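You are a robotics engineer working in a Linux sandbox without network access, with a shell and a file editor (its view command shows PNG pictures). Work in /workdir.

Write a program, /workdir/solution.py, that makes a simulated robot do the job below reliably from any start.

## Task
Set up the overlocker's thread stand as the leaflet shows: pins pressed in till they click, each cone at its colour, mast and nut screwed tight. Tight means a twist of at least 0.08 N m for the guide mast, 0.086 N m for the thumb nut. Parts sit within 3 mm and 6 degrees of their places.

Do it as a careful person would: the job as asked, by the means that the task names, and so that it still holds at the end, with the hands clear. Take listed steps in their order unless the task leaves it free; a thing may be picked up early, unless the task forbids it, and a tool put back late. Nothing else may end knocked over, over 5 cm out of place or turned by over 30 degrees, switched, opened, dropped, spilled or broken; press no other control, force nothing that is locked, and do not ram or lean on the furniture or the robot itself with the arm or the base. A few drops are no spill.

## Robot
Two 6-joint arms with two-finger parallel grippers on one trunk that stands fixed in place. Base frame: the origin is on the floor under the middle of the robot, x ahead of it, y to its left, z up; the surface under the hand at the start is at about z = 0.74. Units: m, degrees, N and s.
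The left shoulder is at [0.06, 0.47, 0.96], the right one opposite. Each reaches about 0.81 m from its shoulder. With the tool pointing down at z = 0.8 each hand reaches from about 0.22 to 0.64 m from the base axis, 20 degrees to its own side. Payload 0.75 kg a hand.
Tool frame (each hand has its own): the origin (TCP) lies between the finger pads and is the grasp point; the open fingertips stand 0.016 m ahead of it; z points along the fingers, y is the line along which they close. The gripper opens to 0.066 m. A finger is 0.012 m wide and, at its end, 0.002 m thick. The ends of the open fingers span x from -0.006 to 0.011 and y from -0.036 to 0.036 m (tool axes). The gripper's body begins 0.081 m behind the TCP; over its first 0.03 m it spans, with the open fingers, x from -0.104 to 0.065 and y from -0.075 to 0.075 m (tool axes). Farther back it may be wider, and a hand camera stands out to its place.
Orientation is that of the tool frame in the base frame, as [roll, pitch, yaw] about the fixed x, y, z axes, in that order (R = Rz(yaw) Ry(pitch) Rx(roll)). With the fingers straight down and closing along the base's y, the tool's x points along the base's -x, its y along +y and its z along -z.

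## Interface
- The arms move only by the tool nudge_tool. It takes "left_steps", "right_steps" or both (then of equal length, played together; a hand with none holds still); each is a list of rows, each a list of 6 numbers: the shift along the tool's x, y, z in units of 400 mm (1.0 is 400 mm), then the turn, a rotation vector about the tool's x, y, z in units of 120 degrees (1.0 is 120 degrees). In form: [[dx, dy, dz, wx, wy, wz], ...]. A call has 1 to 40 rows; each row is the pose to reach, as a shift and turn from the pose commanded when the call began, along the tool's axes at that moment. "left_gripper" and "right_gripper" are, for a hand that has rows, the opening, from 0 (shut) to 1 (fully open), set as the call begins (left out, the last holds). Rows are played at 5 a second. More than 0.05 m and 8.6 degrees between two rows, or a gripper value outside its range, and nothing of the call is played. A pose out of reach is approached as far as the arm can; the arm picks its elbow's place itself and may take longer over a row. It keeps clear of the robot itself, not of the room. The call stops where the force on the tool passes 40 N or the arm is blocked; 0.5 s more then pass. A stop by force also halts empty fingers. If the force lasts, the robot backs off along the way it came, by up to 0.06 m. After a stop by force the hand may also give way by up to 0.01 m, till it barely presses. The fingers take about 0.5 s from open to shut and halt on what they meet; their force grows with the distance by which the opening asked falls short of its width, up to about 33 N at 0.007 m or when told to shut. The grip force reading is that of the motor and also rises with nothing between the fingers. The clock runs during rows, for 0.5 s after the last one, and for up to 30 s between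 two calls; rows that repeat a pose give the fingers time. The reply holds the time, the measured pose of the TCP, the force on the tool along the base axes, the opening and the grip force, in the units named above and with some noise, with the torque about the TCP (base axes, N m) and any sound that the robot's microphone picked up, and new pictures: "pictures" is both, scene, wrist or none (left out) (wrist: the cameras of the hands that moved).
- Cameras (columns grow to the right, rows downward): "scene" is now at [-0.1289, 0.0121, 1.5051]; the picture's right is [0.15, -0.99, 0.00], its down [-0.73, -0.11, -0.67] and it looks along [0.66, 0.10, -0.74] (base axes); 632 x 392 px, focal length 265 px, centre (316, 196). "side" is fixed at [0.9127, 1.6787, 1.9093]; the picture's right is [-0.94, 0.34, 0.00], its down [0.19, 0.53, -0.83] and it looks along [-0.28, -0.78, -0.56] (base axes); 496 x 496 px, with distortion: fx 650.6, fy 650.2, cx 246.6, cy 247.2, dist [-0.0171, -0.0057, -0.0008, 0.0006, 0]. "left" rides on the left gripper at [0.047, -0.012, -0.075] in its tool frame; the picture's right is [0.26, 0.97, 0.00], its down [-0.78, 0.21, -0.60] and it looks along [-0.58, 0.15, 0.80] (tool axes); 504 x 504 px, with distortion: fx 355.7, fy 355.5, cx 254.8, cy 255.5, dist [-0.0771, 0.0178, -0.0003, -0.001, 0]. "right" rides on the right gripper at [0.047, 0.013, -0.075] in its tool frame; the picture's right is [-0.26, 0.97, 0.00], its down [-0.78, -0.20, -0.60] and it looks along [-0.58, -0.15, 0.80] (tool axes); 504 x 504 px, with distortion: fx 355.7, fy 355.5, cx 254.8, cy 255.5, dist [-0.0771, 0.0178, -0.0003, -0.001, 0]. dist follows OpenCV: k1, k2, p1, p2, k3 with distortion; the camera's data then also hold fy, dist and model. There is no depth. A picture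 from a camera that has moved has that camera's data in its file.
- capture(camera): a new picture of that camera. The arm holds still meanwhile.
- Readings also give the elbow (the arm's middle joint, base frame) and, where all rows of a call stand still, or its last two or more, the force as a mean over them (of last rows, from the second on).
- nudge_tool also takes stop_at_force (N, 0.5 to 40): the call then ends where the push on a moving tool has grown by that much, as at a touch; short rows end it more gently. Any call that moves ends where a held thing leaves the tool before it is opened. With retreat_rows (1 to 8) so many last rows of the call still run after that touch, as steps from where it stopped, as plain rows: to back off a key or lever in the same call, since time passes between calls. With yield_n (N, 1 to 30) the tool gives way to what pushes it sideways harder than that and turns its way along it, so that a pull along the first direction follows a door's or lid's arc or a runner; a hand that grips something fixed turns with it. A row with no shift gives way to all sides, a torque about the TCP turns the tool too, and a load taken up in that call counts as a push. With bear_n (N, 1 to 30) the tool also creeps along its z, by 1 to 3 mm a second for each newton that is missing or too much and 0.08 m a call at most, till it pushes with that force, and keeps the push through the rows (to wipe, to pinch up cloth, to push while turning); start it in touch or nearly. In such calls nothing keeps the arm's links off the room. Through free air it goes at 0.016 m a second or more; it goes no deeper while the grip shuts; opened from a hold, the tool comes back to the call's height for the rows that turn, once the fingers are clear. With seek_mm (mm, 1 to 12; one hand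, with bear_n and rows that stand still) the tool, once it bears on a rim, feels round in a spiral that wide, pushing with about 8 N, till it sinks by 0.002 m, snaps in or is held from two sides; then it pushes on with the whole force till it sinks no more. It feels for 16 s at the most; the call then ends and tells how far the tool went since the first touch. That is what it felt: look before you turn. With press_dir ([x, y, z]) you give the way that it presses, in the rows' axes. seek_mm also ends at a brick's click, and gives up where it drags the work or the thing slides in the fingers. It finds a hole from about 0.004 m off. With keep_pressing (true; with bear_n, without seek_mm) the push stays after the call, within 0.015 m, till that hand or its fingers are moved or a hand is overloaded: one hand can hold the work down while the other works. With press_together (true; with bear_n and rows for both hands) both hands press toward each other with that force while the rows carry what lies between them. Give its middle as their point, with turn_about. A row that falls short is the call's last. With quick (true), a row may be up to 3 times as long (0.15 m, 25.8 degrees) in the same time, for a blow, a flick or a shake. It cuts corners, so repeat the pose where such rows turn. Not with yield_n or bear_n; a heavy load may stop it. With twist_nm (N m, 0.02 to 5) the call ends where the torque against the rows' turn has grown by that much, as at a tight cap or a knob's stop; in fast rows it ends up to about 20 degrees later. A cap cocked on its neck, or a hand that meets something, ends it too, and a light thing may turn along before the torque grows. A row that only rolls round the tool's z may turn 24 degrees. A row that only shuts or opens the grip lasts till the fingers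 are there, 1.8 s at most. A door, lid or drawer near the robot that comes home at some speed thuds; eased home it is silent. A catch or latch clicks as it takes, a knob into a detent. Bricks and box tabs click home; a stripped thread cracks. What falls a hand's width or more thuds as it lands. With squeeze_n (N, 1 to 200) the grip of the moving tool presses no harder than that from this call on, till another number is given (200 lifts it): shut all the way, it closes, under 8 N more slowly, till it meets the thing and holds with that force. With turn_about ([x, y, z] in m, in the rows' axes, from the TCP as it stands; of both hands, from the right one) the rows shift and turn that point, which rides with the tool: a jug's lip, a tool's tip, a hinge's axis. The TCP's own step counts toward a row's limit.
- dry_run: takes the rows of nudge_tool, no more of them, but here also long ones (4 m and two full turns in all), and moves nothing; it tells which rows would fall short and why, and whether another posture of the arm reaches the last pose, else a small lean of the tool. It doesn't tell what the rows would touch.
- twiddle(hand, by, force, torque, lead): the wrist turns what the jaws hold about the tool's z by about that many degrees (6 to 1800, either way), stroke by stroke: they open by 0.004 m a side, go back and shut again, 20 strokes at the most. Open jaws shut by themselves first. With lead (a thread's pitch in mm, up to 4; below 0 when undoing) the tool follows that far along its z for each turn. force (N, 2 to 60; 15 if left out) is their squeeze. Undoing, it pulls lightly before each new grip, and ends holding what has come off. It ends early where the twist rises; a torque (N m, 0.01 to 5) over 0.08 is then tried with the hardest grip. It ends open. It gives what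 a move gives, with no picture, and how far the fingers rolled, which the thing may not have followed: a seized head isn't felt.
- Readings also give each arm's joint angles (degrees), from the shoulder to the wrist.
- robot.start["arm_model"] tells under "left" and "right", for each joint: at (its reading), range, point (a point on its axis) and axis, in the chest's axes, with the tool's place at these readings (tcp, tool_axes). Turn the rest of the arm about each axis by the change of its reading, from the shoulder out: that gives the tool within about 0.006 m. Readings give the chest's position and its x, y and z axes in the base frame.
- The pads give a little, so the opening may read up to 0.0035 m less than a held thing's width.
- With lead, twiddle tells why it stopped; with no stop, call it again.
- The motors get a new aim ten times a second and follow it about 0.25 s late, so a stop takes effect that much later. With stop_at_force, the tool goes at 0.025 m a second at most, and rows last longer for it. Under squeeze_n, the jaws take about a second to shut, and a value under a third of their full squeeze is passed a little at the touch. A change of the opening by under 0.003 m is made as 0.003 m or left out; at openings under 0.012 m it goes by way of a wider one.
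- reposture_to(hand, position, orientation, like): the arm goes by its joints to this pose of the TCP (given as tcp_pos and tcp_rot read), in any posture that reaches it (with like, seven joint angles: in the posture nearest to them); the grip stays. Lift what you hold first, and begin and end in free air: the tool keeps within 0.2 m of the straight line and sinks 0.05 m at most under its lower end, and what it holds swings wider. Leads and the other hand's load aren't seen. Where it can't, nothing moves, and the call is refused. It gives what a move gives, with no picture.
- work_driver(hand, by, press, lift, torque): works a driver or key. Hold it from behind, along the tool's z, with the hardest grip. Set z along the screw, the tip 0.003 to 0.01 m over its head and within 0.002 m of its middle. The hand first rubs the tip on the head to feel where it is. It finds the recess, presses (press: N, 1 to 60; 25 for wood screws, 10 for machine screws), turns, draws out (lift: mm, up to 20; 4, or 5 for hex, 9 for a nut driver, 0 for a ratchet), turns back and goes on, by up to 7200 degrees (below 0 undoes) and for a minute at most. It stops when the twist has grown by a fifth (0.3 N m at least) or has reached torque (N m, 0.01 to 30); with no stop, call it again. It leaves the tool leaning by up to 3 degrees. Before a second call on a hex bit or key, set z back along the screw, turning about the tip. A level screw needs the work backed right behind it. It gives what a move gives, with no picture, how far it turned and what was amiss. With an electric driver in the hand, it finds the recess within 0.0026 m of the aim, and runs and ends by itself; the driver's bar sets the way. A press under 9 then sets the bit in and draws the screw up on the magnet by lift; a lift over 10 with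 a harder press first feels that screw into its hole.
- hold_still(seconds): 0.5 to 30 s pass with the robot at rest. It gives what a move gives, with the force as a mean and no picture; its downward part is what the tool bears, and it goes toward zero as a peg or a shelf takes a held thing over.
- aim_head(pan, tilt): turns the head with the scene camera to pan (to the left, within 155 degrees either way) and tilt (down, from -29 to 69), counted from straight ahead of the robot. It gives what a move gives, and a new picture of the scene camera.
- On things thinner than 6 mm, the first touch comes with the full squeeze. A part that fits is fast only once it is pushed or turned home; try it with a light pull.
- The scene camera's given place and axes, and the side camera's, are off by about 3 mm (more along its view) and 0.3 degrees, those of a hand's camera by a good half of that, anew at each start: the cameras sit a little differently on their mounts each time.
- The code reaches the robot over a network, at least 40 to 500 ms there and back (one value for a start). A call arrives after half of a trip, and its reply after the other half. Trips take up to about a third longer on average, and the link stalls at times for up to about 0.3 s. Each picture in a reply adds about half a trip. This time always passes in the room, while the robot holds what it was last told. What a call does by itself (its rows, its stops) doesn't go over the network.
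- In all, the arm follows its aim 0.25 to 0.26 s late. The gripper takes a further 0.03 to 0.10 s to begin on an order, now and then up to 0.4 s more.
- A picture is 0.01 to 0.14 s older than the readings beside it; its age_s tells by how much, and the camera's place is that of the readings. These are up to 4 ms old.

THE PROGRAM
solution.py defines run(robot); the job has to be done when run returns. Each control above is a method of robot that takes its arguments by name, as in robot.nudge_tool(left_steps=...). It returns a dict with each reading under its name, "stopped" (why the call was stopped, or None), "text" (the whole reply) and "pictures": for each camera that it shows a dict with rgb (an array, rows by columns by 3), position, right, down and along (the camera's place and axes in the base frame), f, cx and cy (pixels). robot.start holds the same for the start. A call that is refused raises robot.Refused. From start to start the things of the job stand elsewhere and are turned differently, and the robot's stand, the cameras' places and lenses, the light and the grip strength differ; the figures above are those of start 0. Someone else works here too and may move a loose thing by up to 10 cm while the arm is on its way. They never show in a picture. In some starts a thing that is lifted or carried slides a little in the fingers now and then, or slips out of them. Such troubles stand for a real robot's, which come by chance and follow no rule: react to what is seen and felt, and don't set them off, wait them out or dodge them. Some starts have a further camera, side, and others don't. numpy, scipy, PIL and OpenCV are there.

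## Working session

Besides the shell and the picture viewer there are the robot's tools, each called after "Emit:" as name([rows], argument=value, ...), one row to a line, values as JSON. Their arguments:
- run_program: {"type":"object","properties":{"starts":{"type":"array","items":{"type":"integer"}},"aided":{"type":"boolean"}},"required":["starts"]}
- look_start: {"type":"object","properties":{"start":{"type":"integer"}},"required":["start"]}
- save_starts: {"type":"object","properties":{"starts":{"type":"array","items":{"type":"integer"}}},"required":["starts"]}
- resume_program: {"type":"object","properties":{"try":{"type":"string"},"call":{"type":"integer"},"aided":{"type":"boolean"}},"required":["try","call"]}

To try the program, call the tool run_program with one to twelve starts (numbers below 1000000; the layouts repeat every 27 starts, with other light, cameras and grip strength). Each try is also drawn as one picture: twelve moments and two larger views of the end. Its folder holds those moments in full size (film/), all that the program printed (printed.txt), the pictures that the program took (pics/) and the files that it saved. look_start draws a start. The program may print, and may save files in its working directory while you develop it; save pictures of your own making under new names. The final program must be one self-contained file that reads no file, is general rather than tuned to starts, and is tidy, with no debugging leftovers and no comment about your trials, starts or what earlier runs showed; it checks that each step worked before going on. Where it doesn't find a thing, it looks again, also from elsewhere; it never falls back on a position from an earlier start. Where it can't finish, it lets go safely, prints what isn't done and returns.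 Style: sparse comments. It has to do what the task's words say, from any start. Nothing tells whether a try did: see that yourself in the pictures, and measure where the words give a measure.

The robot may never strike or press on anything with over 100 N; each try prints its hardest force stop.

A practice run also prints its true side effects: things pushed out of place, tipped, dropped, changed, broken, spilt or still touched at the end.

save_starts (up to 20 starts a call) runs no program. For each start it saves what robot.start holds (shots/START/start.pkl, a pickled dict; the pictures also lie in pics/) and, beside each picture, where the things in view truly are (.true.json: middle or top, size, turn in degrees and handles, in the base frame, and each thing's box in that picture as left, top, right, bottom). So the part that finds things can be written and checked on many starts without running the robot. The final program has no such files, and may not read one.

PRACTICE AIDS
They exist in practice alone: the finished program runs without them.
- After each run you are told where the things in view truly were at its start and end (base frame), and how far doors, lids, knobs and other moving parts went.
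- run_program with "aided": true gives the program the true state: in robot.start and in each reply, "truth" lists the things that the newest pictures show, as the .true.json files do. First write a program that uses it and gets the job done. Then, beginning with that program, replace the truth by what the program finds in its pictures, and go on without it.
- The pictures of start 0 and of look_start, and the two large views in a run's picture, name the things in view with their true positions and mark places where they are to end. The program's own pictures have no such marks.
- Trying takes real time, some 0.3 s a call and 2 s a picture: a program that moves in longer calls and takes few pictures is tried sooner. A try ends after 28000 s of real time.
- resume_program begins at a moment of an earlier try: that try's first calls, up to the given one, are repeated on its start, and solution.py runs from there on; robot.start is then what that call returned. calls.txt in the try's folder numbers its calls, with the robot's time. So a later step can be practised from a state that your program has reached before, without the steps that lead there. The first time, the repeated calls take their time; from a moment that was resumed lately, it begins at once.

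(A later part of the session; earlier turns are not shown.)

```bash
cd /workdir && cat src/j_job.py
```

```text
# ---------------------------------------------------------------- the job

# Height of the grip, width there, opening, squeeze and twist for screwing. The mast must be the tighter one.
SCREWS = {"mast": (0.1975, 0.021, 0.036, 60, 0.15), "nut": (0.015, 0.03, 0.046, 13, 0.12)}
# How much the guide's droop lessens while the nut comes down on it by one turn.
DROOP_PER_TURN = 2.6 * RAD
# How far the guide is set ahead, since the tightening nut takes it along.
LEAD = 1.2 * RAD


class Job(Handler):
    checked = False

    def shift_base(self):
        """Clears the way and pulls the base to where the arms can work on it from above."""
        for _ in range(6):
            poses, in_way = self.plan_shift()
            note("shift", round(remoteness(self.base.pose, self.arms), 1), poses and round(remoteness(poses[-1], self.arms), 1), [str(p) for p in in_way], self.reply["clock"])  #D
            if not poses or remoteness(self.base.pose, self.arms) < remoteness(poses[-1], self.arms) + 1.5:
                break
            lane = np.min([off_base(pose, GRID) for pose in poses], 0) < 0.012
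            for part in in_way:
                seat = SEATS[part.kind][COLOURS.index(part.colour) if part.colour else 0]
                self.set_aside(part, *self.plan_aside(part, poses[-1] @ seat, lane))
            self.drag(poses[-1](STUD))
            self.find_base()
        self.base.fast = True

    def fetch(self, kind):
        """Picks up a part for the open seat that is hardest to serve. Returns the arm that holds it."""
        options = []
        for slot, seat in enumerate(SEATS[kind]):
            if slot not in self.seated(kind):
                parts = self.loose(kind, COLOURS[slot] if kind == "cone" else None)
                if not parts:
                    raise Trouble(f"a {kind} is not to be seen")
                options.append(min([(*self.choose(part, self.base.pose @ seat), part, slot, parts) for part in parts], key=first))
        cost, arm, grip, part, slot, parts = max(options, key=first)
        note("fetch", kind, slot, [round(float(cost), 1)], self.reply["clock"])  #D
        if cost > 5 and (kind not in RODS or cost == np.inf):
            target = self.base.pose @ SEATS[kind][slot]
            handy = min(parts, key=lambda p: self.choose(p, None)[0] + 10 * norm(p.pose.p - target.p))
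            plan = self.plan_aside(handy, target)
            if plan[0] + 3 < cost:
                self.set_aside(part := handy, *plan)
                cost, arm, grip = self.choose(part, target)
                note("fetch", kind, slot, [round(float(cost), 1)], self.reply["clock"])  #D
        if cost == np.inf:
            raise Trouble(f"no {kind} can be taken to its place")
        self.pick(arm, part, grip)
        part.slot = slot
        return arm

    def mount(self, kind):
        arm = next((arm for arm in self.arms if arm.held), None) or self.fetch(kind)
        part, slot = arm.held, arm.held.slot
        seat = SEATS[kind][slot]
        target, watcher = self.thread(arm, seat, self.seated("pin")[slot] if kind == "holder" else None)
        if kind == "pin":
            part.fast = self.press(arm, arm.hold(UP * HANDLING[kind].height), target.p, 21)
            if not part.fast:
                self.measure_hold(arm, self.glance(arm, [arm, watcher]))
                if part.pose.p[2] > target.p[2] + 0.007 or part.pose.lean > 4 * RAD:
                    raise Trouble("the pin has jammed")
        elif kind not in SCREWS:
            self.lower(arm, target)
        self.release(arm, HANDLING[kind].opening)
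        if not self.sitting(part.put(self.base, slot), self.glance(arm, [arm, watcher], kind)):
            part.seat, part.fast = None, False
            raise Trouble(f"the {part} has not stayed in its place")
        note("  left", part, against(self, part, part.pose))  #D

    def press(self, arm, point, hole, limit):
        """Bears down harder and harder, with a point of the tool steered over the hole. Returns whether something clicked."""
        tool, aim, snaps, lead = arm.pose(), arm.aim, self.snaps, np.zeros(3)
        for force in np.arange(3, 42, 2.5):
            lead[:2] = np.clip(lead[:2] + 0.7 * (hole - arm.pose()(point))[:2], -0.012, 0.012)
            give = arm.jacobian(arm.q, arm.pose().p) @ arm.give(arm.q, -UP * force)
            if self.send({arm: [aim.moved(give[:3] + lead, give[3:])] * 3}):
                break
            note("  press", force, (arm.pose()(point) - np.r_[hole[:2], tool(point)[2]]) * 1e3, lead[:2] * 1e3, arm.force)  #D
            if self.snaps > snaps or tool.p[2] - arm.pose().p[2] > 0.013 or arm.force[2] > limit:
                break
        self.relax(arm)
        return self.snaps > snaps

    def tamp(self, pin):
        """Presses a pin home from above with the fingertips, when it is too tight for the pads' friction."""
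        top, options = pin.pose(UP * 0.09), []
        for arm in self.arms:
            space = self.space(arm, touch=[pin], alone=True)
            for skew, tilt in product(range(-90, 91, 15), range(0, 51, 5)):
                tip = np.array([0.004 + min(tilt, 10) * 0.0003, 0, 0.0158])
                tool = Pose(top, tool_axes(arm.heading(top) + skew * RAD, tilt * RAD)) @ Pose(-tip)
                options.append((space.cost([tool, tool.moved(UP * 0.025)], 0.004) + (tilt / 15) ** 2, arm, tool, tip))
        cost, arm, tool, tip = min(options, key=first)
        note("tamp", round(cost, 1), arm.name, round(np.arccos(-tool.axis[2] * 0.9999) / RAD))  #D
        if cost == np.inf:
            raise Trouble("the pin is out of reach")
        self.go_home(self.other(arm))
        self.move(arm, tool.moved(UP * 0.025), 0.002)
        fit = self.sitting(pin, self.glance(arm, [arm, self.post_watcher(arm, top - UP * 0.02, arm.camera().p)]))
        if not fit:
            raise Trouble("the pin is not in its hole")
        seen = fit.pose(UP * 0.09)
        home = norm(seen - top) < 0.004
        seen[:2] += 0.3 * (top - seen)[:2]
        self.line(arm, tool.moved(seen - top + UP * 0.012), 0.008)
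        self.creep(arm, tip, seen + UP * 0.001, -UP)
        pin.fast = self.press(arm, tip, top, 31) or home and abs(arm.pose()(tip)[2] - top[2]) < 0.0012
        note("  tamped", (arm.pose()(tip) - top) * 1e3, pin.fast)  #D
        self.line(arm, arm.pose().moved(UP * 0.03))
        if not pin.fast:
            raise Trouble("the pin has not clicked")

    def screw(self, part, angle):
        """Turns a part in strokes of the upright hand. It is fast once the twist has stopped two strokes running."""
        height, width, opening, squeeze, twist = SCREWS[part.kind]
        point = part.pose.p + UP * height
        arm = min(self.arms, key=lambda a: norm((point - a.shoulder)[:2]))
        tilt = np.clip((norm((point - arm.shoulder)[:2]) - 0.495) / WRIST, 0, 8 * RAD)
        tool = Pose(point, tool_axes(arm.heading(point), tilt)) @ Pose(-PAD * [0, 1, 1])
        pivot, stops, there = PAD * [0, 1, 1], 0, True
        self.go_home(self.other(arm))
        self.move(arm, tool.moved(UP * 0.022), OPEN, [part])
        while there and stops < 2 and (abs(angle) > RAD or stops):
            swing = 24 * RAD if stops else np.clip(angle / 2, -150 * RAD, 150 * RAD)
            self.roll(arm, -swing, 24 * RAD, **{arm.name + "_gripper": opening / OPEN})
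            miss = arm.pose()(pivot) - point
            if norm(miss[:2]) > 0.002 or not -0.006 < miss[2] < 0.002:
                self.close_in(arm, tool @ Pose(R=rz(-swing)), pivot)
            self.grip(arm, 0, 7, squeeze_n=squeeze if swing > 0 else 200)
            there = abs(arm.opening + 0.001 - width) < 0.004
            if there:
                stopped = self.roll(arm, swing, (4 if stops else 10) * RAD, **({"twist_nm": twist} if swing > 0 else {}))
                stops = stops + 1 if "torque grew" in self.reply["text"] else 0
                squeeze += 5 * (stopped and not stops)
                angle = max(angle - 2 * swing, 0)
            note("  stroke", round(swing / RAD), miss * 1e3, arm.opening, self.reply[arm.name + "_moment"][2], round(-arm.side * arm.q[5] / RAD), (arm.pose()(pivot) - point) * 1e3, stops)  #D
            self.grip(arm, opening, 2)
            stops and self.look(arm) and note("    ", against(self, part, part.pose), [(t["name"][-4:], t["yaw"], t["tilt"]) for t in self.robot.truth if t["name"] in ("guide mast", "thumb nut", "thread guide")])  #D
        part.fast = stops == 2
        self.line(arm, arm.pose().moved(UP * 0.02))
        self.grip(arm, OPEN, 1)
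        if not there:
            raise Trouble(f"the {part} is not on its thread")

    def tighten(self, part):
        self.screw(part, 16 * np.pi)
        if not part.fast:
            raise Trouble(f"the {part} does not get tight")

    def sight_guide(self, guide):
        """Looks how far the guide is turned against the base, and how far it droops."""
        points = guide.pose([[x, BAR, GUIDE_TOP] for x in (-0.03, 0, 0.03)])
        others = [p for p in self.parts if p.kind in ("guide", "nut", "mast")]
        for arm in sorted(self.arms, key=lambda arm: norm(arm.shoulder - guide.pose.p)):
            self.go_home(self.other(arm))
            if self.post(arm, points, None, OPEN, others, 55 * RAD, 0.24):
                fit = self.fit_guide(guide, self.look(arm))
                angle = wrap(fit.pose.yaw - self.base.pose.yaw)
                note("  askew", fit.count, round(fit.share, 2), round(angle / RAD, 1), fit.doubt[3:] / RAD, against(self, guide, fit.pose))  #D
                if fit.share > 0.5:
                    return angle, fit.pose.lean
        raise Trouble("the guide is not to be seen")

    def square(self, guide, nut):
        """The nut takes the guide along as it comes down on it, so the guide is set straight just before it is clamped."""
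        for _ in range(16):
            askew, droop = self.sight_guide(guide)
            if not nut.fast and abs(askew - LEAD) > (10 if droop > 2.2 * RAD else 1.5) * RAD:
                self.swing_guide(guide)
            elif not nut.fast and droop > 2.2 * RAD:
                self.screw(nut, 2 * np.pi * np.clip(droop / DROOP_PER_TURN - 0.7, 0.25, 1.65))
            else:
                guide.fast = True
                return
        raise Trouble("the guide stays askew")

    def swing_guide(self, guide):
        """The fingers go astride the guide's bar and lead it over the cones."""
        target, options = self.base.pose @ SEATS["guide"][0] @ Pose(R=rz(LEAD)), []
        angle = wrap(target.yaw - guide.pose.yaw)
        poses = [guide.pose.moved(0, UP * a) for a in np.linspace(0, np.clip(angle, -0.8, 0.8), 4)]
        for arm in self.arms:
            space = self.space(arm, touch=[guide], alone=True)
            for x, heading, tilt in product((-0.09, -0.06, -0.03, 0.03, 0.06, 0.09), (0, np.pi), range(-30, 56, 10)):
                grip = Pose((x, BAR, 0.004), tool_axes(heading, tilt * RAD)) @ Pose(-PAD)
                tools = [pose @ grip @ Pose(-UP * back) for pose in poses[::3] for back in (APPROACH, 0)]
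                options.append((space.cost(tools, 0.036) + (tilt / 40) ** 2 + 0.06 / abs(x), arm, grip))
        cost, arm, grip = min(options, key=first)
        note("swing", round(cost, 1), arm.name, grip(PAD), round(np.arccos(-grip.axis[2] * 0.9999) / RAD))  #D
        if cost == np.inf:
            raise Trouble("the guide is out of reach")
        self.go_home(self.other(arm))
        self.move(arm, guide.pose @ grip @ Pose(-UP * APPROACH), 0.036)
        self.close_in(arm, guide.pose @ grip)
        self.grip(arm, 0.017, 3, squeeze_n=5)
        for pose in poses[1:]:
            self.line(arm, pose @ grip, 0.004, learn=False)
        for _ in range(6):
            miss = (pose @ grip)(PAD) - arm.pose()(PAD)
            note("    lead", miss * 1e3, round(miss @ pose.R[:, 1] * 1e3, 1), arm.force, arm.opening)  #D
            if abs(miss @ pose.R[:, 1]) < 0.0007:
                break
            self.shift(arm, 0.8 * miss)
        guide.seat, guide.pose = self.base.pose.inv() @ pose, pose
        self.relax(arm)
        self.release(arm, 0.036)

    def inspect(self):
        """A last look at the guide, which the nut may have taken along."""
        if abs(self.sight_guide(self.seated("guide")[0])[0]) > 6 * RAD:
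            print("Not done: the guide is clamped askew.")
        self.checked = True

    def roll(self, arm, angle, step, **options):
        """Rolls the hand about its own axis to an angle of the last joint."""
        by = angle + arm.side * arm.q[5]
        n = int(abs(by) / step) + 1
        return self.send({arm: [arm.aim @ Pose(R=rz(by * min(k / n, 1))) for k in range(1, n + 2)]}, **options)

    def next_step(self):
        """What is to be done next, as words and as a call; None when all is done."""
        if self.clear is None:
            return "find the parts", self.first_look
        for mast in self.loose("mast"):
            if mast.lying and len(self.free_arms()) == 2:
                return "stand the mast up", partial(self.stand_up, mast)
        if not self.base.fast:
            return "bring the base into reach", self.shift_base
        for kind, seats in SEATS.items():
            seated = self.seated(kind)
            for part in seated.values():
                if kind == "pin" and not part.fast:
                    return f"press pin {len(seated)} home", partial(self.tamp, part)
            if len(seated) < len(seats):
                return f"put {kind} {len(seated) + 1} of {len(seats)} in its place", partial(self.mount, kind)
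            if kind == "nut" and not self.seated("guide")[0].fast:
                return "set the guide straight", partial(self.square, self.seated("guide")[0], seated[0])
            if kind in SCREWS and not seated[0].fast:
                return f"screw the {kind} tight", partial(self.tighten, seated[0])
        return None if self.checked else ("check the stand", self.inspect)

    def recover(self):
        """Gets the hands free and finds everything anew. An upright rod stays in the hand."""
        self.rise()
        for arm in self.arms:
            if part := arm.held:
                entry = (self.base.pose @ SEATS[part.kind][part.slot or 0])(UP * HANDLING[part.kind].drop)
                if norm((entry - part.pose.p)[:2]) < 0.015 and part.pose.p[2] < entry[2] + 0.015:
                    self.hover(arm, entry)
                if part.kind in RODS and part.slot is not None and not part.fallen:
                    self.bring(arm, Pose((0.42, 0.38 * arm.side, 0.92)), 0.01)
                    return self.find_base()
                self.put_away(arm)
        if self.clear is not None:
            self.look_round()

    def leave(self):
        """Sets down what is still held, and takes the hands away."""
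        for action in [partial(self.put_away, arm) for arm in self.arms if arm.held] + [self.rise] * 2:
            try:
                action()
            except (Trouble, self.robot.Refused) as trouble:
                print(f"On leaving: {trouble}.")


def run(robot):
    job, failures, upset = Job(robot), Counter(), False
    while step := job.next_step():
        words, action = step
        try:
            (job.recover if upset else action)()
            upset = False
        except (Trouble, robot.Refused) as trouble:
            print(f"Trying to {words}: {trouble}.")
            for arm in job.arms:
                arm.failed.append(arm.pose())
            upset = True
            failures[words] += 1
            if failures[words] > 7:
                print(f"Not done: {words}, and all that follows.")
                break
    job.leave()
```

```bash
cd /workdir && cat src/i_handle.py
```

```text
# ---------------------------------------------------------------- picking and placing


class Handler(Room):
    """Picks parts up and sets them down."""

    def choose(self, part, target, arms=None):
        """The cheapest way to take a part to a target pose: cost, arm and grip."""
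        how, best = HANDLING[part.kind], (np.inf, None, None)
        pose = part.pose.moved(UP * 0.004 * part.lying)
        for arm in arms or self.arms:
            here, there = self.space(arm, touch=[part], alone=True), self.space(arm, without=[part], alone=True)
            for cost, grip in sorted(grips(part), key=first):
                if cost < best[0]:
                    extra, tool = best_turn(here, part.kind, grip, pose, how.lift)
                    if target and cost + extra < best[0]:
                        extra += best_turn(there, part.kind, grip, target, how.drop + 0.02)[0]
                    if cost + extra < best[0]:
                        best = cost + extra, arm, pose.inv() @ tool
        return best

    def post(self, arm, points, other=None, opening=OPEN, without=(), pitch=45 * RAD, distance=0.19):
        """Takes a hand to where its camera sees the points well. Returns whether there is such a place."""
        screens = np.vstack([self.balls(*without), self.other_balls(arm)])
        pose = self.space(arm).viewpoint(points, distance, opening, screens, other, pitch)
        if pose:
            self.move(arm, pose, opening)
        return bool(pose)

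    def post_watcher(self, arm, point, across):
        """Lets the other hand watch a point that the arm works at, across the line from an eye. Returns that hand, or None."""
        near = [p for p in self.parts if p is arm.held or p.kind == "guide" or norm((p.pose.p - point)[:2]) < 0.012]
        points, watcher = point + np.outer([-0.005, 0.005, 0.015], UP), self.other(arm)
        return watcher if self.post(watcher, points, across, OPEN, [self.base, *near], 30 * RAD) else None

    def grasp(self, arm, part, grip, squeeze):
        """Looks at a part from near by, and shuts the fingers on it."""
        how, views = HANDLING[part.kind], []
        ready = grip.moved(-grip.axis * APPROACH)
        self.go_home(self.other(arm))
        if part.kind in (*RODS, "guide") or part.fallen:
            points = part.pose(np.linspace(grip(PAD), grip(PAD) - UP * min(0.04, how.height), 3))
            if self.post(arm, points, (part.pose @ ready)(arm.mount.p), OPEN, [part], 35 * RAD):
                views += self.look(arm)
        self.move(arm, part.pose @ ready, how.opening)
        views += self.look(arm)
        fit = locate(part, views, 0.01)
        note("pick", part, arm.name, "tilt", round(np.arccos(-grip.axis[2] * 0.99999) / RAD), fit and (fit.count, round(fit.share, 2), part.pose.to(fit.pose)[:3] * 1e3, against(self, part, fit.pose)), part.colour and share_of(views, part.colour, part.pose(np.outer([0.02, 0.035, 0.05], UP))))  #D
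        keep(self, "pick", part, views, fit)  #D
        if not fit or fit.share < 0.45 or not part.has_colour(views):
            raise Trouble(f"the {part} is not where it was")
        part.pose = fit.pose
        tool = part.pose @ grip
        if part.lying:
            tool.p[2] += max(TABLE + 0.001 - tool(FINGER)[:, 2].min(), 0)
        self.close_in(arm, tool)
        self.grip(arm, 0, 15 if squeeze < 8 else 7, squeeze_n=squeeze)
        note("  gripped", arm.opening, self.reply[arm.name + "_grasp_force"], (arm.pose()(PAD) - tool(PAD)) * 1e3)  #D
        if abs(arm.opening + 0.001 - part.width(grip(PAD)[2])) > 0.004:
            self.release(arm, how.opening)
            raise Trouble(f"the {part} is not in the fingers")
        arm.held, arm.hold = part, arm.pose().inv() @ part.pose
        arm.hold.p[1] -= arm.hold(grip(PAD))[1]

    def pick(self, arm, part, grip):
        how = HANDLING[part.kind]
        self.grasp(arm, part, grip, how.squeeze)
        self.line(arm, arm.pose().moved((part.pose.axis if part.kind in RODS and not part.fallen else UP) * how.lift), 0.008)

    def stand_up(self, mast):
        """Takes the lying mast near its top, so loosely that it swings upright as it is lifted, and stands it on the table."""
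        options, heading = [], np.arctan2(mast.pose.axis[1], mast.pose.axis[0])
        for arm in self.arms:
            space = self.space(arm, touch=[mast], alone=True)
            for neck, way, tilt, cant, share in product((0.145, 0.18), (0, np.pi), range(-56, 57, 8), range(-30, 31, 10), (0, 0.5, 1)):
                point, R = mast.pose(UP * neck) - UP * 0.001, tool_axes(heading + way, tilt * RAD)
                tool = Pose(point, turn(mast.pose.axis * cant * RAD) @ R) @ Pose(-PAD)
                top = Pose(point + share * (mast.pose.p - point) + UP * (neck + 0.02), R) @ Pose(-PAD)
                cost = space.cost([tool, tool @ Pose(-UP * APPROACH), top], 0.036) + 3 * (R[:, 0] @ mast.pose.axis > 0) + 30 * neck
                options.append((cost + (tilt / 30) ** 2 + (cant / 15) ** 2 + abs(share - 0.5), arm, neck, tool, top))
        cost, arm, neck, tool, top = min(options, key=first)
        note("stand up", mast, round(cost, 1), arm.name, round(np.arccos(-tool.axis[2] * 0.99999) / RAD), round(np.arcsin(tool.R[2, 1]) / RAD))  #D
        if cost == np.inf:
            raise Trouble("the fallen mast can't be taken up")
        self.grasp(arm, mast, mast.pose.inv() @ tool, 4)
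        if self.line(arm, top, 0.005):
            self.line(arm, top, 0.005)
        self.grip(arm, 0, 7, squeeze_n=200)
        mast.pose = Pose(arm.pose()(PAD) - UP * neck)
        arm.hold = arm.pose().inv() @ mast.pose
        watcher = self.other(arm)
        posted = self.post(watcher, mast.pose(np.outer([0, 0.04, 0.09], UP)), arm.camera().p, OPEN, [mast], 25 * RAD, 0.25)
        if self.measure_hold(arm, self.glance(arm, [arm, posted and watcher])).share < 0.4:
            raise Trouble("the mast is not to be seen in the fingers")
        self.put_away(arm)

    def close_in(self, arm, tool, point=PAD):
        for back in (0.022, 0.009):
            self.line(arm, tool.moved(-tool.axis * back), 0.008)
        if self.creep(arm, point, tool(point), tool.axis) < -0.004:
            self.line(arm, tool.moved(-tool.axis * APPROACH))
            raise Trouble("something is in the fingers' way")

    def release(self, arm, opening):
        arm.held = None
        self.grip(arm, opening, 3)
        tool = arm.pose()
        self.line(arm, tool.moved(-tool.axis * APPROACH))

    def anchor(self, view, arm, kind):
        """A hand's view of the arm's work, shifted so that it sees the seat for a kind of part in its known place."""
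        eye = view.arm
        if eye is not arm:
            side = np.sign(arm.pose().inv()(eye.camera().p)[1])
            view = view.without(arm.pose()((FINGER[:12] + [0, arm.opening / 2, 0]) * [1, side, 1]), 0.001)
        model = {"guide": mast_model, "nut": stud_model}.get(kind)
        pose = self.base.pose @ Pose(STUD) if model else self.base.pose
        clear = view.without(arm.held.balls()[:, :3], 0.004) if arm.held and kind != "guide" else view
        fit = Fit(model or self.unhidden(self.base), [clear], pose, np.r_[[0.0015] * 3, [0.001] * 3], (6, 3, 2.5))
        note("    anchor", view.arm.name, fit.count, round(fit.share, 2), (fit.pose.p - pose.p) * 1e3)  #D
        if fit.count > 12 and fit.share > 0.3:
            eye.drift = pose @ fit.pose.inv()
        if eye.drift:
            view.pose, view.anchored = eye.drift @ view.pose, True
        return view

    def peek(self, arm):
        """The hand steps aside to see past the part that it holds. Returns the views that it gets."""
        tool, space, load = arm.pose(), self.space(arm), arm.held.balls(arm.hold)
        sides = [tool.moved(tool.R @ [-0.012, y, 0] * [1, 1, 0] + UP * 0.005) for y in (-0.045, 0.045)]
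        cost, side = min([(space.cost([side], arm.opening) + max(0.01 - space.gap(arm.solve(side), arm.opening, load), 0) * 1e3, side)
                          for side in sides if arm.solve(side) is not None], key=first, default=(np.inf, None))
        note("  peek", round(cost, 1))  #D
        if cost > 20:
            return []
        self.line(arm, side)
        view = self.glance(arm, [arm], arm.held.kind)[0].without(arm.held.balls()[:, :3], 0.005)
        self.line(arm, tool)
        return [view]

    def glance(self, arm, eyes, kind=None):
        return [self.anchor(view, arm, kind) for view in self.look(*filter(None, eyes))]

    def measure_hold(self, arm, views):
        """Finds how the held part lies in the fingers: it may have slid, or swung about their closing line."""
        part, tool, views = arm.held, arm.pose(), [view.carried(arm) for view in views]
        pivot = tool.R[:, 1]
        about, step = swing(part.pose, tool(PAD), pivot), 0.001 / max(HANDLING[part.kind].height, 0.04)
        changes = lattice((about, 8 * step, step), (slide(unit(cross(pivot, UP))), 0.003, 0.001), (Z, 0.008, 0.002), (slide(pivot), 0.002, 0.001))

        def fitted(guess):
            return Fit(part.model, views, guess, np.r_[[0.003] * 3, [0.05] * 3], (4, 3, 2.5))

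        fit, moved = fitted(part.pose), fitted(search(part.model, views, part.pose, changes)[0])
        fit = moved if moved.count > 1.04 * fit.count else fit
        if fit.share < 0.5:
            note("  held?", fit.count, round(fit.share, 2))  #D
            guesses = [Pose(tool(PAD), turn(pivot * a)) @ Pose(-tool(PAD)) @ part.pose for a in np.arange(-96, 97, 4) * RAD]
            found = [search(part.model, views, guess, lattice((swing(guess, tool(PAD), pivot), 2 * RAD, step), (slide(guess.axis), 0.024, 0.003),
                                                              (slide(cross(pivot, guess.axis)), 0.004, 0.002))) for guess in guesses]
            wide = fitted(search(part.model, views, max(found, key=lambda f: f[1])[0], changes)[0])
            fit = wide if wide.share > max(0.45, 1.3 * fit.share) and wide.count > fit.count else fit
        note("  held", fit.count, round(fit.share, 2), part.pose.to(fit.pose)[:3] * 1e3, part.pose.to(fit.pose)[3:] / RAD, against(self, part, fit.pose))  #D
        keep(self, "held", part, views, fit)  #D
        if fit.share > 0.35:
            part.pose, arm.hold = fit.pose, tool.inv() @ fit.pose
        return fit

    def measure_lean(self, arm, pin, views):
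        """A pin has some play in its hole."""
        views = [view.without(arm.held.balls()[:, :3], 0.005) for view in views] + self.peek(arm)
        model, leans = pin.above(0.016), lattice((ROLL, 0.05, 0.008), (PITCH, 0.05, 0.008))
        upright = Pose(pin.pose.p, self.base.pose.R)
        fit = Fit(model, views, search(model, views, upright, leans)[0], np.r_[[0.0003] * 3, [0.03] * 3], (3, 2.5))
        note("  lean", fit.count, round(fit.share, 2), fit.doubt[3:5] / RAD, upright.to(fit.pose)[3:5] / RAD, against(self, pin, fit.pose))  #D
        keep(self, "lean", pin, views, fit)  #D
        if fit.count <= 12:
            raise Trouble("the pin is not to be seen")
        return fit.pose

    def bring(self, arm, target, height):
        """Carries the held part to a height over the target, and returns the target turned to suit the hand."""
        space = self.space(arm, alone=True)
        space.least = 0.002
        cost, tool = best_turn(space, arm.held.kind, arm.hold.inv(), target, height)
        if cost == np.inf:
            raise Trouble(f"the {arm.held} can't be brought to its place")
        self.move(arm, tool.moved(UP * height))
        return tool @ arm.hold

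    def thread(self, arm, seat, pin=None):
        """Lowers the held part into or over its place, far enough to be guided by it.

        Returns the seat's pose and the hand that has watched."""
        part, kind, how = arm.held, arm.held.kind, HANDLING[arm.held.kind]
        target = self.bring(arm, self.base.pose @ seat, how.drop + 0.022)
        entry, tries = target.moved(UP * how.drop), 0
        watcher = self.post_watcher(arm, entry.p, arm.camera().p)

        def over(height):
            self.line(arm, entry.moved(UP * height) @ arm.hold.inv(), 0.008)

        for _ in range(7):
            views = self.glance(arm, [arm, watcher], kind)
            if watcher and not any(view.anchored for view in views):
                raise Trouble(f"the place of the {part} is not where it was")
            self.measure_hold(arm, views)
            if part.pose.lean > 15 * RAD:
                raise Trouble(f"the {part} has swung in the fingers")
            if part.pose.lean > 4 * RAD:
                over(0.022)
                continue
            if pin:
                entry.p = self.measure_lean(arm, pin, views)(UP * 0.09)
            elif kind == "guide" and not views[0].anchored:
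                self.peek(arm)
                self.measure_hold(arm, views := self.glance(arm, [arm, watcher], kind))
            blind = kind == "mast" or kind == "pin" and not shown(views[0], part.pose.p)
            if watcher and (blind or tries) and self.post_watcher(arm, entry.p, views[1].pose.p):
                views += self.glance(arm, [watcher], kind)
                if blind and level(views[1].pose.p - entry.p) @ level(views[2].pose.p - entry.p) < 0.8:
                    del views[0]
                self.measure_hold(arm, views)
            over(0.012)
            if self.enter(arm, watcher, entry.p + rz(2.4 * tries) @ [0.0007 * np.sqrt(max(tries - 1, 0)), 0, 0]):
                return target, watcher
            tries += 1
            self.hover(arm, entry.p)
        raise Trouble(f"the {part} won't go into its place")

    def hover(self, arm, entry):
        """Lifts the held part straight up till it is clear of the entry."""
        self.line(arm, arm.pose().moved(UP * (entry[2] + 0.022 - arm.held.pose.p[2])), 0.008)

    def enter(self, arm, watcher, entry):
        """Feels whether the held part's foot gets past the entry, then looks that it has not just given way in the fingers."""
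        part = arm.held
        depth = self.creep(arm, arm.hold.p, entry, -UP, 0.004, part.kind != "cone")
        note("  try", (part.pose.p - entry) * 1e3, arm.force)  #D
        if not 0.0027 < depth < 0.011:
            return False
        if part.kind in ("pin", "cone"):
            return True
        self.shift(arm, UP * (depth - min(HANDLING[part.kind].drop - 0.005, 0.009)), 3)
        self.measure_hold(arm, self.glance(arm, [arm, watcher], part.kind))
        note("  in", (part.pose.p - entry) * 1e3, arm.force)  #D
        return entry[2] - part.pose.p[2] > 0.0035

    def lower(self, arm, target):
        """Lowers the held part to the target."""
        self.line(arm, arm.pose().moved(target.p + UP * 0.009 - arm.held.pose.p), 0.006, learn=False)
        self.creep(arm, arm.hold.p, target.p + UP * 0.001, -UP, fine=arm.held.kind == "cone")
        note("  down", (arm.held.pose.p - target.p) * 1e3, arm.force)  #D

    def plan_aside(self, part, target, keep_off=False):
        """The best free spot on the table from which a part can be taken to the target: cost, arm, grip and spot."""
        home, best = part.pose, (np.inf, None, None, None)
        for yaw in target.yaw + np.array([0, -0.8, 0.8]) if part.kind == "guide" else [home.yaw]:
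            points, room = self.spots(part, yaw, keep_off)
            rough = (np.maximum(0.04 - room, 0) / 0.012) ** 2
            rough += (np.maximum(np.min([norm((points - arm.shoulder)[:, :2]) for arm in self.arms], 0) - 0.56, 0) / 0.02) ** 2
            for place in home.p, target.p:
                shoulder = min((arm.shoulder for arm in self.arms), key=lambda shoulder: norm(shoulder - place))
                rough += (np.maximum(abs(norm((points - shoulder)[:, :2]) - 0.44) - 0.1, 0) / 0.06) ** 2
            for _ in range(20):
                if rough.min(initial=np.inf) < best[0]:
                    k = np.argmin(rough)
                    spot = Pose(points[k], rz(yaw))
                    cost, arm, grip = self.choose(part, spot)
                    part.pose = spot
                    cost += 0.5 * rough[k] + self.choose(part, target)[0]
                    part.pose, best = home, min(best, (cost, arm, grip, spot), key=first)
                    rough[norm(points - spot.p) < 0.04] = np.inf
        return best

    def set_aside(self, part, cost, arm, grip, spot):
        note("aside", part, round(cost, 1), arm and arm.name, spot and spot.p)  #D
        if cost == np.inf:
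            raise Trouble(f"there is no free spot for the {part}")
        self.pick(arm, part, grip)
        self.put_down(arm, spot)

    def put_down(self, arm, spot):
        part = arm.held
        spot = self.bring(arm, spot, 0.025)
        watcher = self.post_watcher(arm, spot.p + UP * 0.02, arm.camera().p) if part.kind in RODS else None
        for height in (0.016, 0.008) if watcher else (0.008,):
            self.measure_hold(arm, self.glance(arm, [arm, watcher]) if watcher else self.look(arm))
            self.line(arm, spot.moved(UP * height) @ arm.hold.inv(), 0.008)
        self.creep(arm, arm.hold.p, spot.p + UP * 0.001, -UP)
        self.release(arm, HANDLING[part.kind].opening)
        part.pose = flat(*part.pose.p[:2], part.pose.yaw)

    def nearest_spot(self, arm):
        """The nearest spot for the held part that is free and handy, or None."""
        part, options = arm.held, []
        space, (points, room) = self.space(arm, alone=True), self.spots(part, part.pose.yaw)
        rough = 10 * norm(points - part.pose.p) + (np.maximum(0.05 - room, 0) / 0.015) ** 2
        rough += 30 * np.maximum(norm((points - arm.shoulder)[:, :2]) - 0.56, 0)
        if part.kind in RODS:
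            rough += 30 * np.maximum(norm(points - self.other(arm).shoulder) - 0.85, 0)
        for k in np.argsort(rough)[:400:8]:
            spot = Pose(points[k], rz(part.pose.yaw))
            options.append((rough[k] + best_turn(space, part.kind, arm.hold.inv(), spot, 0.025)[0], spot))
        cost, spot = min(options, key=first, default=(np.inf, None))
        note("put away", part, round(cost, 1), spot and spot.p)  #D
        return spot if cost < np.inf else None

    def put_away(self, arm):
        """Stands the held part on the table. One that has swung too far for that is laid down as it hangs."""
        self.go_home(self.other(arm))
        if spot := self.nearest_spot(arm):
            return self.put_down(arm, spot)
        balls = arm.held.balls()
        arm.hold = arm.pose().inv() @ flat(*balls[:, :2].mean(0), arm.held.pose.yaw, (balls[:, 2] - balls[:, 3]).min())
        if not (spot := self.nearest_spot(arm)):
            raise Trouble(f"there is no free spot for the {arm.held}")
        self.lower(arm, self.bring(arm, spot, 0.025))
        self.release(arm, HANDLING[arm.held.kind].opening)

    def drag(self, goal):
        """Pulls the base by its stud toward a point, if possible along the line on which the fingers close."""
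        start, best = self.base.pose(STUD + UP * 0.008), (np.inf, None, None, None)
        shift = (goal - start) * [1, 1, 0]
        for arm in self.arms:
            space = self.space(arm, touch=[self.base], alone=True)
            for share, skew, tilt in product((1, 0.6, 0.3), range(-90, 91, 15), range(-30, 51, 5)):
                tool = Pose(start, tool_axes(arm.heading(start) + skew * RAD, tilt * RAD)) @ Pose(-PAD)
                cost = pull_cost(arm, start, shift * share) + (tilt / 35) ** 2 - 3 * (tool.R[:, 1] @ unit(shift)) ** 2 + 15 - 12 * share
                if cost < best[0]:
                    poses = [tool.moved(-tool.axis * APPROACH)] + [tool.moved(shift * share * k) for k in np.linspace(0, 1.05, 5)]
                    best = min(best, (cost + space.cost(poses, 0.03), arm, tool, shift * share), key=first)
        cost, arm, tool, shift = best
        note("drag", round(cost, 1), arm and arm.name, shift, tool and round(np.arccos(-tool.axis[2] * 0.9999) / RAD))  #D
        if cost == np.inf:
            raise Trouble("the base's stud is out of reach")
        self.go_home(self.other(arm))
        self.move(arm, tool.moved(-tool.axis * APPROACH), 0.03)
        if not self.base_in_place(self.look(arm)):
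            raise Trouble("the base is not where it was")
        self.close_in(arm, tool)
        self.grip(arm, 0, 6, squeeze_n=200)
        tool = arm.pose()
        self.haul(arm, shift)
        self.set_base(dragged(self.base.pose, (arm.pose().p - tool.p) * [1, 1, 0])[-1])
        self.relax(arm)
        self.release(arm, 0.03)

    def haul(self, arm, shift):
        """Draws the hand in steadily, with the soft waist led ahead as far as keeps the hand on its line."""
        tool, way, q = arm.pose(), unit(shift), arm.q
        across, n = cross(way, UP), int(norm(shift) / 0.009) + 1
        lead = -4.2 * RAD * arm.side * (way @ rz(arm.heading(tool.p))[:, 1])
        for shares in np.linspace(0, 1, 8 * n + 1)[1:].reshape(n, 8):
            path = [arm.solve(tool.moved((shift + 0.009 * way) * share - 0.004 * UP), q) for share in shares]
            if any(q is None for q in path) or self.play({arm: [q - arm.lag(q, 0) + lead * np.eye(6)[0] for q in path]}):
                break
            q, off = path[-1], (arm.pose().p - tool.p) @ across
            note("    haul", round((arm.pose().p - tool.p) @ way * 1e3), round(off * 1e3), round(lead / RAD, 1), arm.force, arm.opening)  #D
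            if abs(off) > 0.015 or arm.opening < 0.003:
                break
            lead = np.clip(lead + 1.2 * arm.side * off, -4.6 * RAD, 4.6 * RAD)

    def relax(self, arm):
        self.play({arm: [arm.q - arm.lag(arm.q, 0)] * 2})
```

```bash
cd /workdir && cat src/h_room.py
```

```text
# ---------------------------------------------------------------- knowing the table

SURVEY = np.array([[-19, -40, 115, 2, 86, -101], [-10, -39, 105, 1, 99, -99], [-6, -7, 97, 6, 108, -30],
                   [34, 9, 70, 15, 110, 19], [47, 13, 74, -13, 86, 62], [66, -23, 94, -7, 80, 114]]) * RAD
HOME = np.array([10, -35, 110, 0, 90, 0]) * RAD
KIT = [("mast", None, 1), ("pin", None, 4), ("holder", None, 4), *[("cone", c, 1) for c in COLOURS], ("guide", None, 1), ("nut", None, 1)]


def depth_in(mask):
    return cv2.distanceTransform(mask.astype(np.uint8), cv2.DIST_L2, 5) * CELL


def off_base(pose, points):
    """Distance of points from the outline of the base at the pose."""
    return norm(np.maximum(np.abs(pose.inv()(points)[..., :2]) - [0.15, 0.06], 0))


class Room(Hands):
    """Knows where everything is, and moves the hands among it."""

    def __init__(self, robot):
        super().__init__(robot)
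        self.base, self.parts = None, []
        self.fixed, self.clear, self.rack = np.array([[0, 0, 0, 0.01]]), None, None
        self.rng = np.random.default_rng(1)

    def free_arms(self):
        return [arm for arm in self.arms if arm.held is None]

    def loose(self, kind=None, colour=None):
        return [p for p in self.parts if p.seat is None and kind in (None, p.kind) and colour in (None, p.colour)]

    def seated(self, kind):
        return {p.slot: p for p in self.parts if p.seat is not None and p.kind == kind}

    def set_base(self, pose):
        self.base.pose = pose
        for part in self.parts:
            if part.seat is not None:
                part.pose = pose @ part.seat

    def balls(self, *without):
        return np.vstack([self.fixed] + [p.balls() for p in [self.base, *self.parts] if p is not None and p not in without])

    def other_balls(self, arm):
        other = self.other(arm)
        return arm_balls(other, other.q)

    def space(self, arm, touch=(), without=(), alone=False):
        balls = self.balls(arm.held, *touch, *without)
        if not alone:
            balls = np.vstack([balls, self.other_balls(arm)])
        return Space(arm, balls, np.vstack([np.zeros((0, 4))] + [p.balls() for p in touch]))

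    def move(self, arm, goal, opening=None, touch=()):
        """Goes round everything to a tool pose."""
        load, arm.drift = None if arm.held is None else arm.held.balls(arm.hold), None
        path = self.space(arm, touch).route(goal, max(arm.opening, opening or 0), load)
        if self.follow({arm: path}, **({} if opening is None else {arm.name + "_gripper": opening / OPEN})):
            raise Trouble("the arm was stopped on its way")

    def go_home(self, arm):
        if arm.held is None and np.abs(arm.q - HOME).max() > 5 * RAD:
            self.move(arm, arm.pose(HOME))

    def line(self, arm, goal, step=0.012, **options):
        path = arm.line(goal, step)
        if path is None:
            raise Trouble("a place is out of reach")
        return self.follow({arm: path}, **options)

    def look_from(self, postures):
        """Pictures from postures high over the table, each arm on its own side."""
        views = []
        for joints in zip(*postures.values()):
            if len(joints) == 1 and self.space(*postures).gap(joints[0], OPEN) < 0.03:
                continue
            paths = {arm: self.space(arm, alone=len(postures) == 2).route(arm.pose(q), arm.opening) for arm, q in zip(postures, joints)}
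            if len(paths) == 2 and crossing(paths):
                for arm, q in zip(postures, joints):
                    self.move(arm, arm.pose(q))
            elif self.follow(paths):
                raise Trouble("the arm was stopped on its way")
            views += self.look(*postures)
        return views

    def postures_over(self, arm, point, n):
        """High postures that look at the point, as unlike each other as calibration wants them."""
        options = []
        for _ in range(3000):
            x, y, heading, tilt, distance, roll = self.rng.uniform([-0.03, -0.03, -0.7, -0.2, 0.3, -1.6], [0.03, 0.03, 0.7, 0.95, 0.55, 1.6])
            pose = arm.aimed(point + [x, y, 0.02], arm.heading(point) + heading, tilt, distance, roll)
            q, hand = arm.solve(pose), pose(HAND_BALLS[:, :3])
            if q is not None and strain(q) < 6 and abs(q[5]) < 2.2 and 1.03 < pose.p[2] < 1.16 and hand[:, 2].min() > 1.05 \
                    and min(pose.p[1] * arm.side, (hand[:, 1] * arm.side).min()) > 0.07:
                options.append((q, arm.camera_jacobian(q) / np.repeat([0.0005, 0.0015], 3)[:, None]))
            if len(options) > 120:
                break
        doubt, chosen = np.diag(CAL_SPREAD ** 2), []
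        for _ in range(n if options else 0):
            q, J = max(options, key=lambda option: np.linalg.slogdet(np.eye(6) + option[1] @ doubt @ option[1].T)[1])
            doubt = np.linalg.inv(np.linalg.inv(doubt) + J.T @ J)
            chosen.append(q)
        return sorted(chosen, key=lambda q: abs(q[5] - arm.q[5])) or [HOME] * n

    def rise(self):
        """The free hands let go of whatever they touch, and go up and home."""
        for arm in sorted(self.free_arms(), key=lambda arm: -arm.pose().p[2]):
            if arm.opening < OPEN - 0.002:
                self.grip(arm, arm.opening + 0.012, 3)
                space, back = self.space(arm), arm.line(arm.pose() @ Pose(-UP * APPROACH))
                if back and space.gap(arm.q, arm.opening) < min(0.015, space.gap(back[-1], arm.opening)):
                    self.follow({arm: back})
            self.go_home(arm)
            if arm.opening < OPEN - 0.002:
                self.grip(arm, OPEN, 1)

    def sight(self, views):
        """Calibrates the arms on the base. Returns its pose, and how often the less lucky hand has seen it."""
        pose, fits = None, []
        for _ in range(2):
            fits = [(view, pose and sight_base(view, pose) or sight_base(view)) for view in views]
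            fits = [(view, fit) for view, fit in fits if fit]
            if fits:
                pose = calibrate(self.arms, [(view, view.pose.inv() @ fit.pose, fit.info) for view, fit in fits],
                                 pose or flat(*fits[0][1].pose.p[:2], fits[0][1].pose.yaw))
                for view in views:
                    view.update()
        note("sight", "".join(v.arm.name[0] for v, _ in fits), pose and (pose.p * 1e3, pose.yaw / RAD))  #D
        return pose, min(sum(view.arm is arm for view, _ in fits) for arm in self.arms)

    def first_look(self):
        for arm in self.arms:
            self.regain_aim(arm, SURVEY[0])
        views = self.look(*self.arms) + self.look_from({arm: SURVEY[1:] for arm in self.arms})
        for arm in self.arms:
            arm.wood = np.median(np.vstack([tint_of(table_tones(view)) for view in views if view.arm is arm]), 0)
        pose = self.sight(views)[0]
        for _ in range(4):
            point = pose.p if pose else np.r_[self.rng.uniform([0.35, -0.12], [0.55, 0.12]), TABLE]
            views += self.look_from({arm: self.postures_over(arm, point, 4) for arm in self.arms})
            pose, count = self.sight(views)
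            if count >= 4:
                self.base = Part("base", pose)
                self.take_stock(views)
                return self.map_table(views)
        raise Trouble("the base is not to be seen")

    def unhidden(self, part):
        """The part's model without the edges that other things hide."""
        balls = placed(part.pose.inv(), self.balls(part, *[arm.held for arm in self.arms]))

        def model(eye):
            kind, edges = part.model(eye)
            return kind, edges[~hidden(eye, edges[:, :3], balls)]
        return model

    def sitting(self, part, views):
        """The fit of a part on its seat, where it may not be quite home; None if it isn't there."""
        views, model = nearest_views(part, views, 4), self.unhidden(part)
        if not views:
            return None
        changes = lattice((Z, 0.01, 0.002), (ROLL, 0.045, 0.015), (PITCH, 0.045, 0.015)) + Z * 0.004
        fit = Fit(model, views, search(model, views, part.pose, changes)[0], np.r_[0.002, 0.002, 0.003, [0.03] * 3], (4, 2.5))
        if part.kind == "guide" and fit.share < 0.5:
            fit = self.fit_guide(part, views)
        miss = part.pose.to(fit.pose)
        note("  sits", part, fit.count, round(fit.share, 2), miss[:3] * 1e3, miss[3:] / RAD, against(self, part, fit.pose))  #D
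        keep(self, "sits", part, views, fit)  #D
        return fit if fit.count > 12 and fit.share > 0.4 and norm(miss[:2]) < 0.005 else None

    def fit_guide(self, guide, views):
        """Fits the guide on the mast, however it is turned and however far it droops."""
        seat, model = SEATS["guide"][0], self.unhidden(guide)
        starts = [self.base.pose @ seat @ Pose(R=rz(yaw * RAD)) @ Pose().toward(DROOP, share)
                  for yaw in range(0, 360, 10) for share in (0, 0.33, 0.67, 1)]
        guess = max((search(model, views, pose, lattice((YAW, 0.09, 0.011))) for pose in starts), key=lambda found: found[1])[0]
        fit = Fit(model, views, guess, np.array([0.0005, 0.0005, 0.0005, 0.03, 0.03, 0.05]), (6, 4, 2.5))
        if fit.share > 0.5:
            guide.seat = Pose(seat.p, self.base.pose.R.T @ fit.pose.R)
            guide.pose = self.base.pose @ guide.seat
        return fit

    def check_seats(self, views):
        """A part that was not yet fast may have come off, and one that was missed may sit in its place after all."""
        for kind, seats in SEATS.items():
            for slot in range(len(seats)):
                known = self.seated(kind).get(slot)
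                part = known or Part(kind, Pose(), COLOURS[slot] if kind == "cone" else None).put(self.base, slot)
                if not (known and (known.fast or kind in ("holder", "cone"))):
                    there = self.sitting(part, views) and part.has_colour(views)
                    if known and not there:
                        self.parts.remove(part)
                    elif there and not known:
                        self.parts.append(part)
            if len(self.seated(kind)) < len(seats):
                return

    def find_base(self, views=()):
        """Finds the base again, with all that is on it. Returns the views."""
        self.rise()
        views = list(views)
        for n in (1 if views else 2, 2, 3):
            views += self.look_from({arm: self.postures_over(arm, self.base.pose.p, n) for arm in self.free_arms()})
            near = sorted(views, key=lambda view: -shown(view, self.base.pose(BASE_RIM[:, :3])).mean() + norm(view.pose.p - self.base.pose.p))[:4]
            guesses = [self.base.pose] + [g for g in base_guesses(views) if abs(wrap(g.yaw - self.base.pose.yaw)) < np.pi / 2]
            model, spread = self.unhidden(self.base), np.array([0.03, 0.03, 0, 0, 0, 0.2])
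            fit = max((Fit(model, near, guess, spread, (16, 8, 4, 2.5)) for guess in guesses), key=lambda fit: fit.count)
            note("  base found", fit.count, round(fit.share, 2), self.base.pose.to(fit.pose)[[0, 1, 5]] * [1e3, 1e3, 1 / RAD])  #D
            if fit.count > 80 and fit.share > 0.4:
                self.set_base(fit.pose)
                return views
        raise Trouble("the base is not to be seen")

    def look_round(self):
        """Finds everything anew, with more looks at the places where something has changed."""
        places = [part.pose.p for part in self.loose()]
        self.rise()
        for arm in self.free_arms():
            self.regain_aim(arm, HOME)
        views = self.find_base(self.look_from({arm: SURVEY for arm in self.free_arms()}))
        for extra in range(3):
            self.check_seats(views)
            self.take_stock(views)
            dump((self, views), "round%d.pkl" % self.robot.n)  #D
            complete = len(self.parts) == sum(n for _, _, n in KIT)
            if extra == 2 or complete and (extra or not any(part.fallen and part.kind in RODS for part in self.loose())):
                break
            point = max(places or [self.base.pose.p], key=lambda p: min([norm(p - part.pose.p) for part in self.loose() if not part.fallen] + [1]))
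            point = point * [1, 1, 0] + np.r_[self.rng.normal(0, 0.05, 2), TABLE]
            views += self.look_from({arm: self.postures_over(arm, point, 2) for arm in self.free_arms()})

    def floor(self, kind, point):
        """The height over the table at which a part stands at the point."""
        if self.rack is None:
            return RACK_FLOOR * (kind in RODS)
        away = norm((self.rack - point)[:, :2]).min(initial=1)
        if away < 0.03:
            return RACK_FLOOR if kind in RODS and away < 0.008 else RACK_TOP
        return BASE_TOP * (off_base(self.base.pose, point) == 0)

    def take_stock(self, views):
        self.parts = [p for p in self.parts if p.seat is not None or any(p is arm.held for arm in self.arms)]
        for kind, colour, n in KIT:
            guesses = candidates(views, kind, colour, n + 4) if self.count(kind, colour) < n else []
            if kind != "guide":
                guesses = [(score, pose.moved(UP * self.floor(kind, pose.p))) for score, pose in guesses]
            self.enlist(views, kind, colour, n, guesses, 0.55 if self.rack is not None else 0)
        for kind, colour, n in KIT:
            if self.count(kind, colour) < n and self.rack is not None and kind != "guide":
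                open_ = (depth_in(depth_in(~self.clear) < 0.05) > 0.056) & (GRID[..., 0] > PLATFORM[0] + 0.015)
                for part in self.parts:
                    open_ &= norm((GRID - part.balls()[:, :3].mean(0))[..., :2]) > 0.02
                self.enlist(views, kind, colour, n, strays(views, kind, colour, open_), 0.4)
        note("stock", [(str(p), (p.pose.p * 1e3).round().tolist(), round(p.pose.lean / RAD)) for p in self.loose()])  #D

    def count(self, kind, colour):
        return sum((p.kind, p.colour) == (kind, colour) for p in self.parts)

    def enlist(self, views, kind, colour, n, guesses, share):
        """Takes the guesses that fit best into the list of parts, till it holds n of the kind."""
        found = []
        for score, pose in guesses:
            part = Part(kind, pose, colour)
            fit = locate(part, views, 0.008)
            if fit and fit.share > share and score + fit.share > (1.4 if kind == "guide" else 0.9):
                part.pose = fit.pose
                found.append((score + fit.share, part))
        for _, part in sorted(found, key=lambda f: -f[0]):
            alike = [p.balls()[:, :3] for p in self.parts if p.kind == kind or kind == "pin" and p.kind == "mast"]
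            middle = part.balls()[:, :3].mean(0)
            if self.count(kind, colour) < n and all(norm(balls - middle).min() > 0.025 for balls in alike):
                self.parts.append(part)

    def map_table(self, views):
        """Works out where the table is clear, and what else stands on it."""
        taken, wooden = off_base(self.base.pose, GRID) < 0.028, np.zeros(GRID.shape[:2], bool)
        for part in self.loose():
            away = norm((GRID - part.pose.p)[..., :2])
            if part.kind in STANDING:
                taken |= away < RADIUS[part.kind] + (0.03 if part.kind == "cone" else 0.02)
            else:
                wooden |= away < (0.22 if part.kind == "guide" else 0.06)
        table = cv2.medianBlur((taken | (level_map(views, "wood", 0)[0] > 0.2)).astype(np.uint8), 5) > 0
        self.clear = table & (taken | ~wooden | (cv2.blur(level_map(views, "busy", 0.006)[0], (2, 2)) < 0.3))
        beyond = cv2.morphologyEx((~table & (GRID[..., 0] > 0.5) & (abs(GRID[..., 1]) < 0.55)).astype(np.uint8), cv2.MORPH_OPEN, np.ones((9, 9)))
        depth, cells = depth_in(beyond)[::5, ::8], GRID[::5, ::8]
        near = (depth > 0.008) & (depth < 0.12)
        fixed = [np.c_[cells[near] + (TABLE + 3 * (depth[near, None] - 0.014)) * UP, np.full(near.sum(), 0.022)]]
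        self.rack = np.array([part.pose.p for part in self.loose() if part.kind in RODS]).reshape(-1, 3)
        for hole in self.rack:
            ring = circle(hole * [1, 1, 0] + UP * (TABLE + 0.014), 0.022, 8)[:, :3]
            fixed.append(np.c_[ring, np.full(8, 0.014)])
            self.clear &= norm((GRID - hole)[..., :2]) > 0.03
        self.fixed = np.vstack(fixed)

    def base_in_place(self, views):
        fit = Fit(base_model, views, self.base.pose, np.array([0.003, 0.003, 0.001, 0.002, 0.002, 0.02]), (8, 4, 2.5))
        note("  base", fit.count, round(fit.share, 2), self.base.pose.to(fit.pose) * 1e3)  #D
        return fit.count > 12 and fit.share > 0.4

    def spots(self, part, yaw, keep_off=False):
        """Points of the table with room for a part, and how much room is left round it there."""
        free = self.clear & (off_base(self.base.pose, GRID) > 0) & np.logical_not(keep_off)
        for other in self.loose():
            for ball in other.balls()[::2] if other is not part else ():
                free &= norm((GRID - ball[:3])[..., :2]) > ball[3] + CELL
        depth, points = depth_in(np.pad(free, 1))[1:-1, 1:-1], GRID[::3, ::3][free[::3, ::3]] + UP * TABLE
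        room = np.min([depth[cell_of(points + ball[:3])] - ball[3] for ball in part.balls(Pose(R=rz(yaw))) if ball[2] < 0.01], 0)
        return points[room > 0.01], room[room > 0.01]

    def plan_shift(self):
        """The best pull of the base toward easy reach: the poses on the way, and the parts that stand there."""
        depth, standing = depth_in(np.pad(self.clear, 1))[1:-1, 1:-1], [p for p in self.loose() if p.kind in STANDING]
        places, radii = np.array([p.pose.p for p in standing]), np.array([RADIUS[p.kind] for p in standing])
        best = remoteness(self.base.pose, self.arms), [], []
        for shift in lattice((X, 0.26, 0.008), (Y, 0.2, 0.008))[:, :3]:
            effort = min(pull_cost(arm, self.base.pose(STUD), shift) for arm in self.arms)
            poses = dragged(self.base.pose, shift) if effort < best[0] else [self.base.pose]
            cost = 0.5 + remoteness(poses[-1], self.arms) + 8 * norm(shift) + 0.5 * effort
            if cost < best[0]:
                margin = 0.006 + 0.05 * norm(shift)
                room = min(depth[cell_of(pose(BASE_RIM[:, :3]))].min() for pose in poses[2:] or poses)
                gaps = np.min([off_base(pose, places) for pose in poses[2:] or poses], 0) - radii
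                cost += (gaps < margin).sum() * 0.7 + (max(margin - room, 0) / 0.006) ** 2 + (np.inf if room == 0 else 0)
                best = min(best, (cost, poses, [p for p, gap in zip(standing, gaps) if gap < margin]), key=first)
        return best[1:]


def pull_cost(arm, stud, shift):
    """An arm can only draw the base in, more or less toward its shoulder."""
    slant = np.arccos(-0.999 * unit(shift) @ rz(arm.heading(stud + shift))[:, 0]) / RAD
    return (slant / 45) ** 4 if slant < 66 and norm((stud - arm.shoulder)[:2]) < 0.715 else np.inf


def dragged(pose, shift, steps=8):
    """The poses that the base passes through when it is pulled by its stud."""
    poses, stud = [], STUD * [1, 1, 0]
    for _ in range(steps):
        arm = pose.R @ stud
        R = rz(cross(arm, shift / steps)[2] / 0.023) @ pose.R
        poses.append(pose := Pose(pose(stud) + shift / steps - R @ stud, R))
    return poses


def remoteness(pose, arms):
    """The cost of the base's place: the left arm has to reach the holes, and either arm the stud from above."""
    stud, holes = pose(STUD)[:2], pose(HOLES)[:, :2]
    left, right = (arm.shoulder[:2] for arm in arms)
    behind = (unit(holes - stud) * unit(holes - left)).sum(1) > 0.7
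    over = [(min(norm(stud - left), norm(stud - right)) - 0.485) / 0.018, (norm(stud - left) - 0.57) / 0.03,
            ((norm(holes - left) + 0.02 * behind).max() - 0.65) / 0.02, (PLATFORM[0] + 0.085 - holes[:, 0].min()) / 0.025]
    return (np.maximum(over, 0) ** 2).sum()
```

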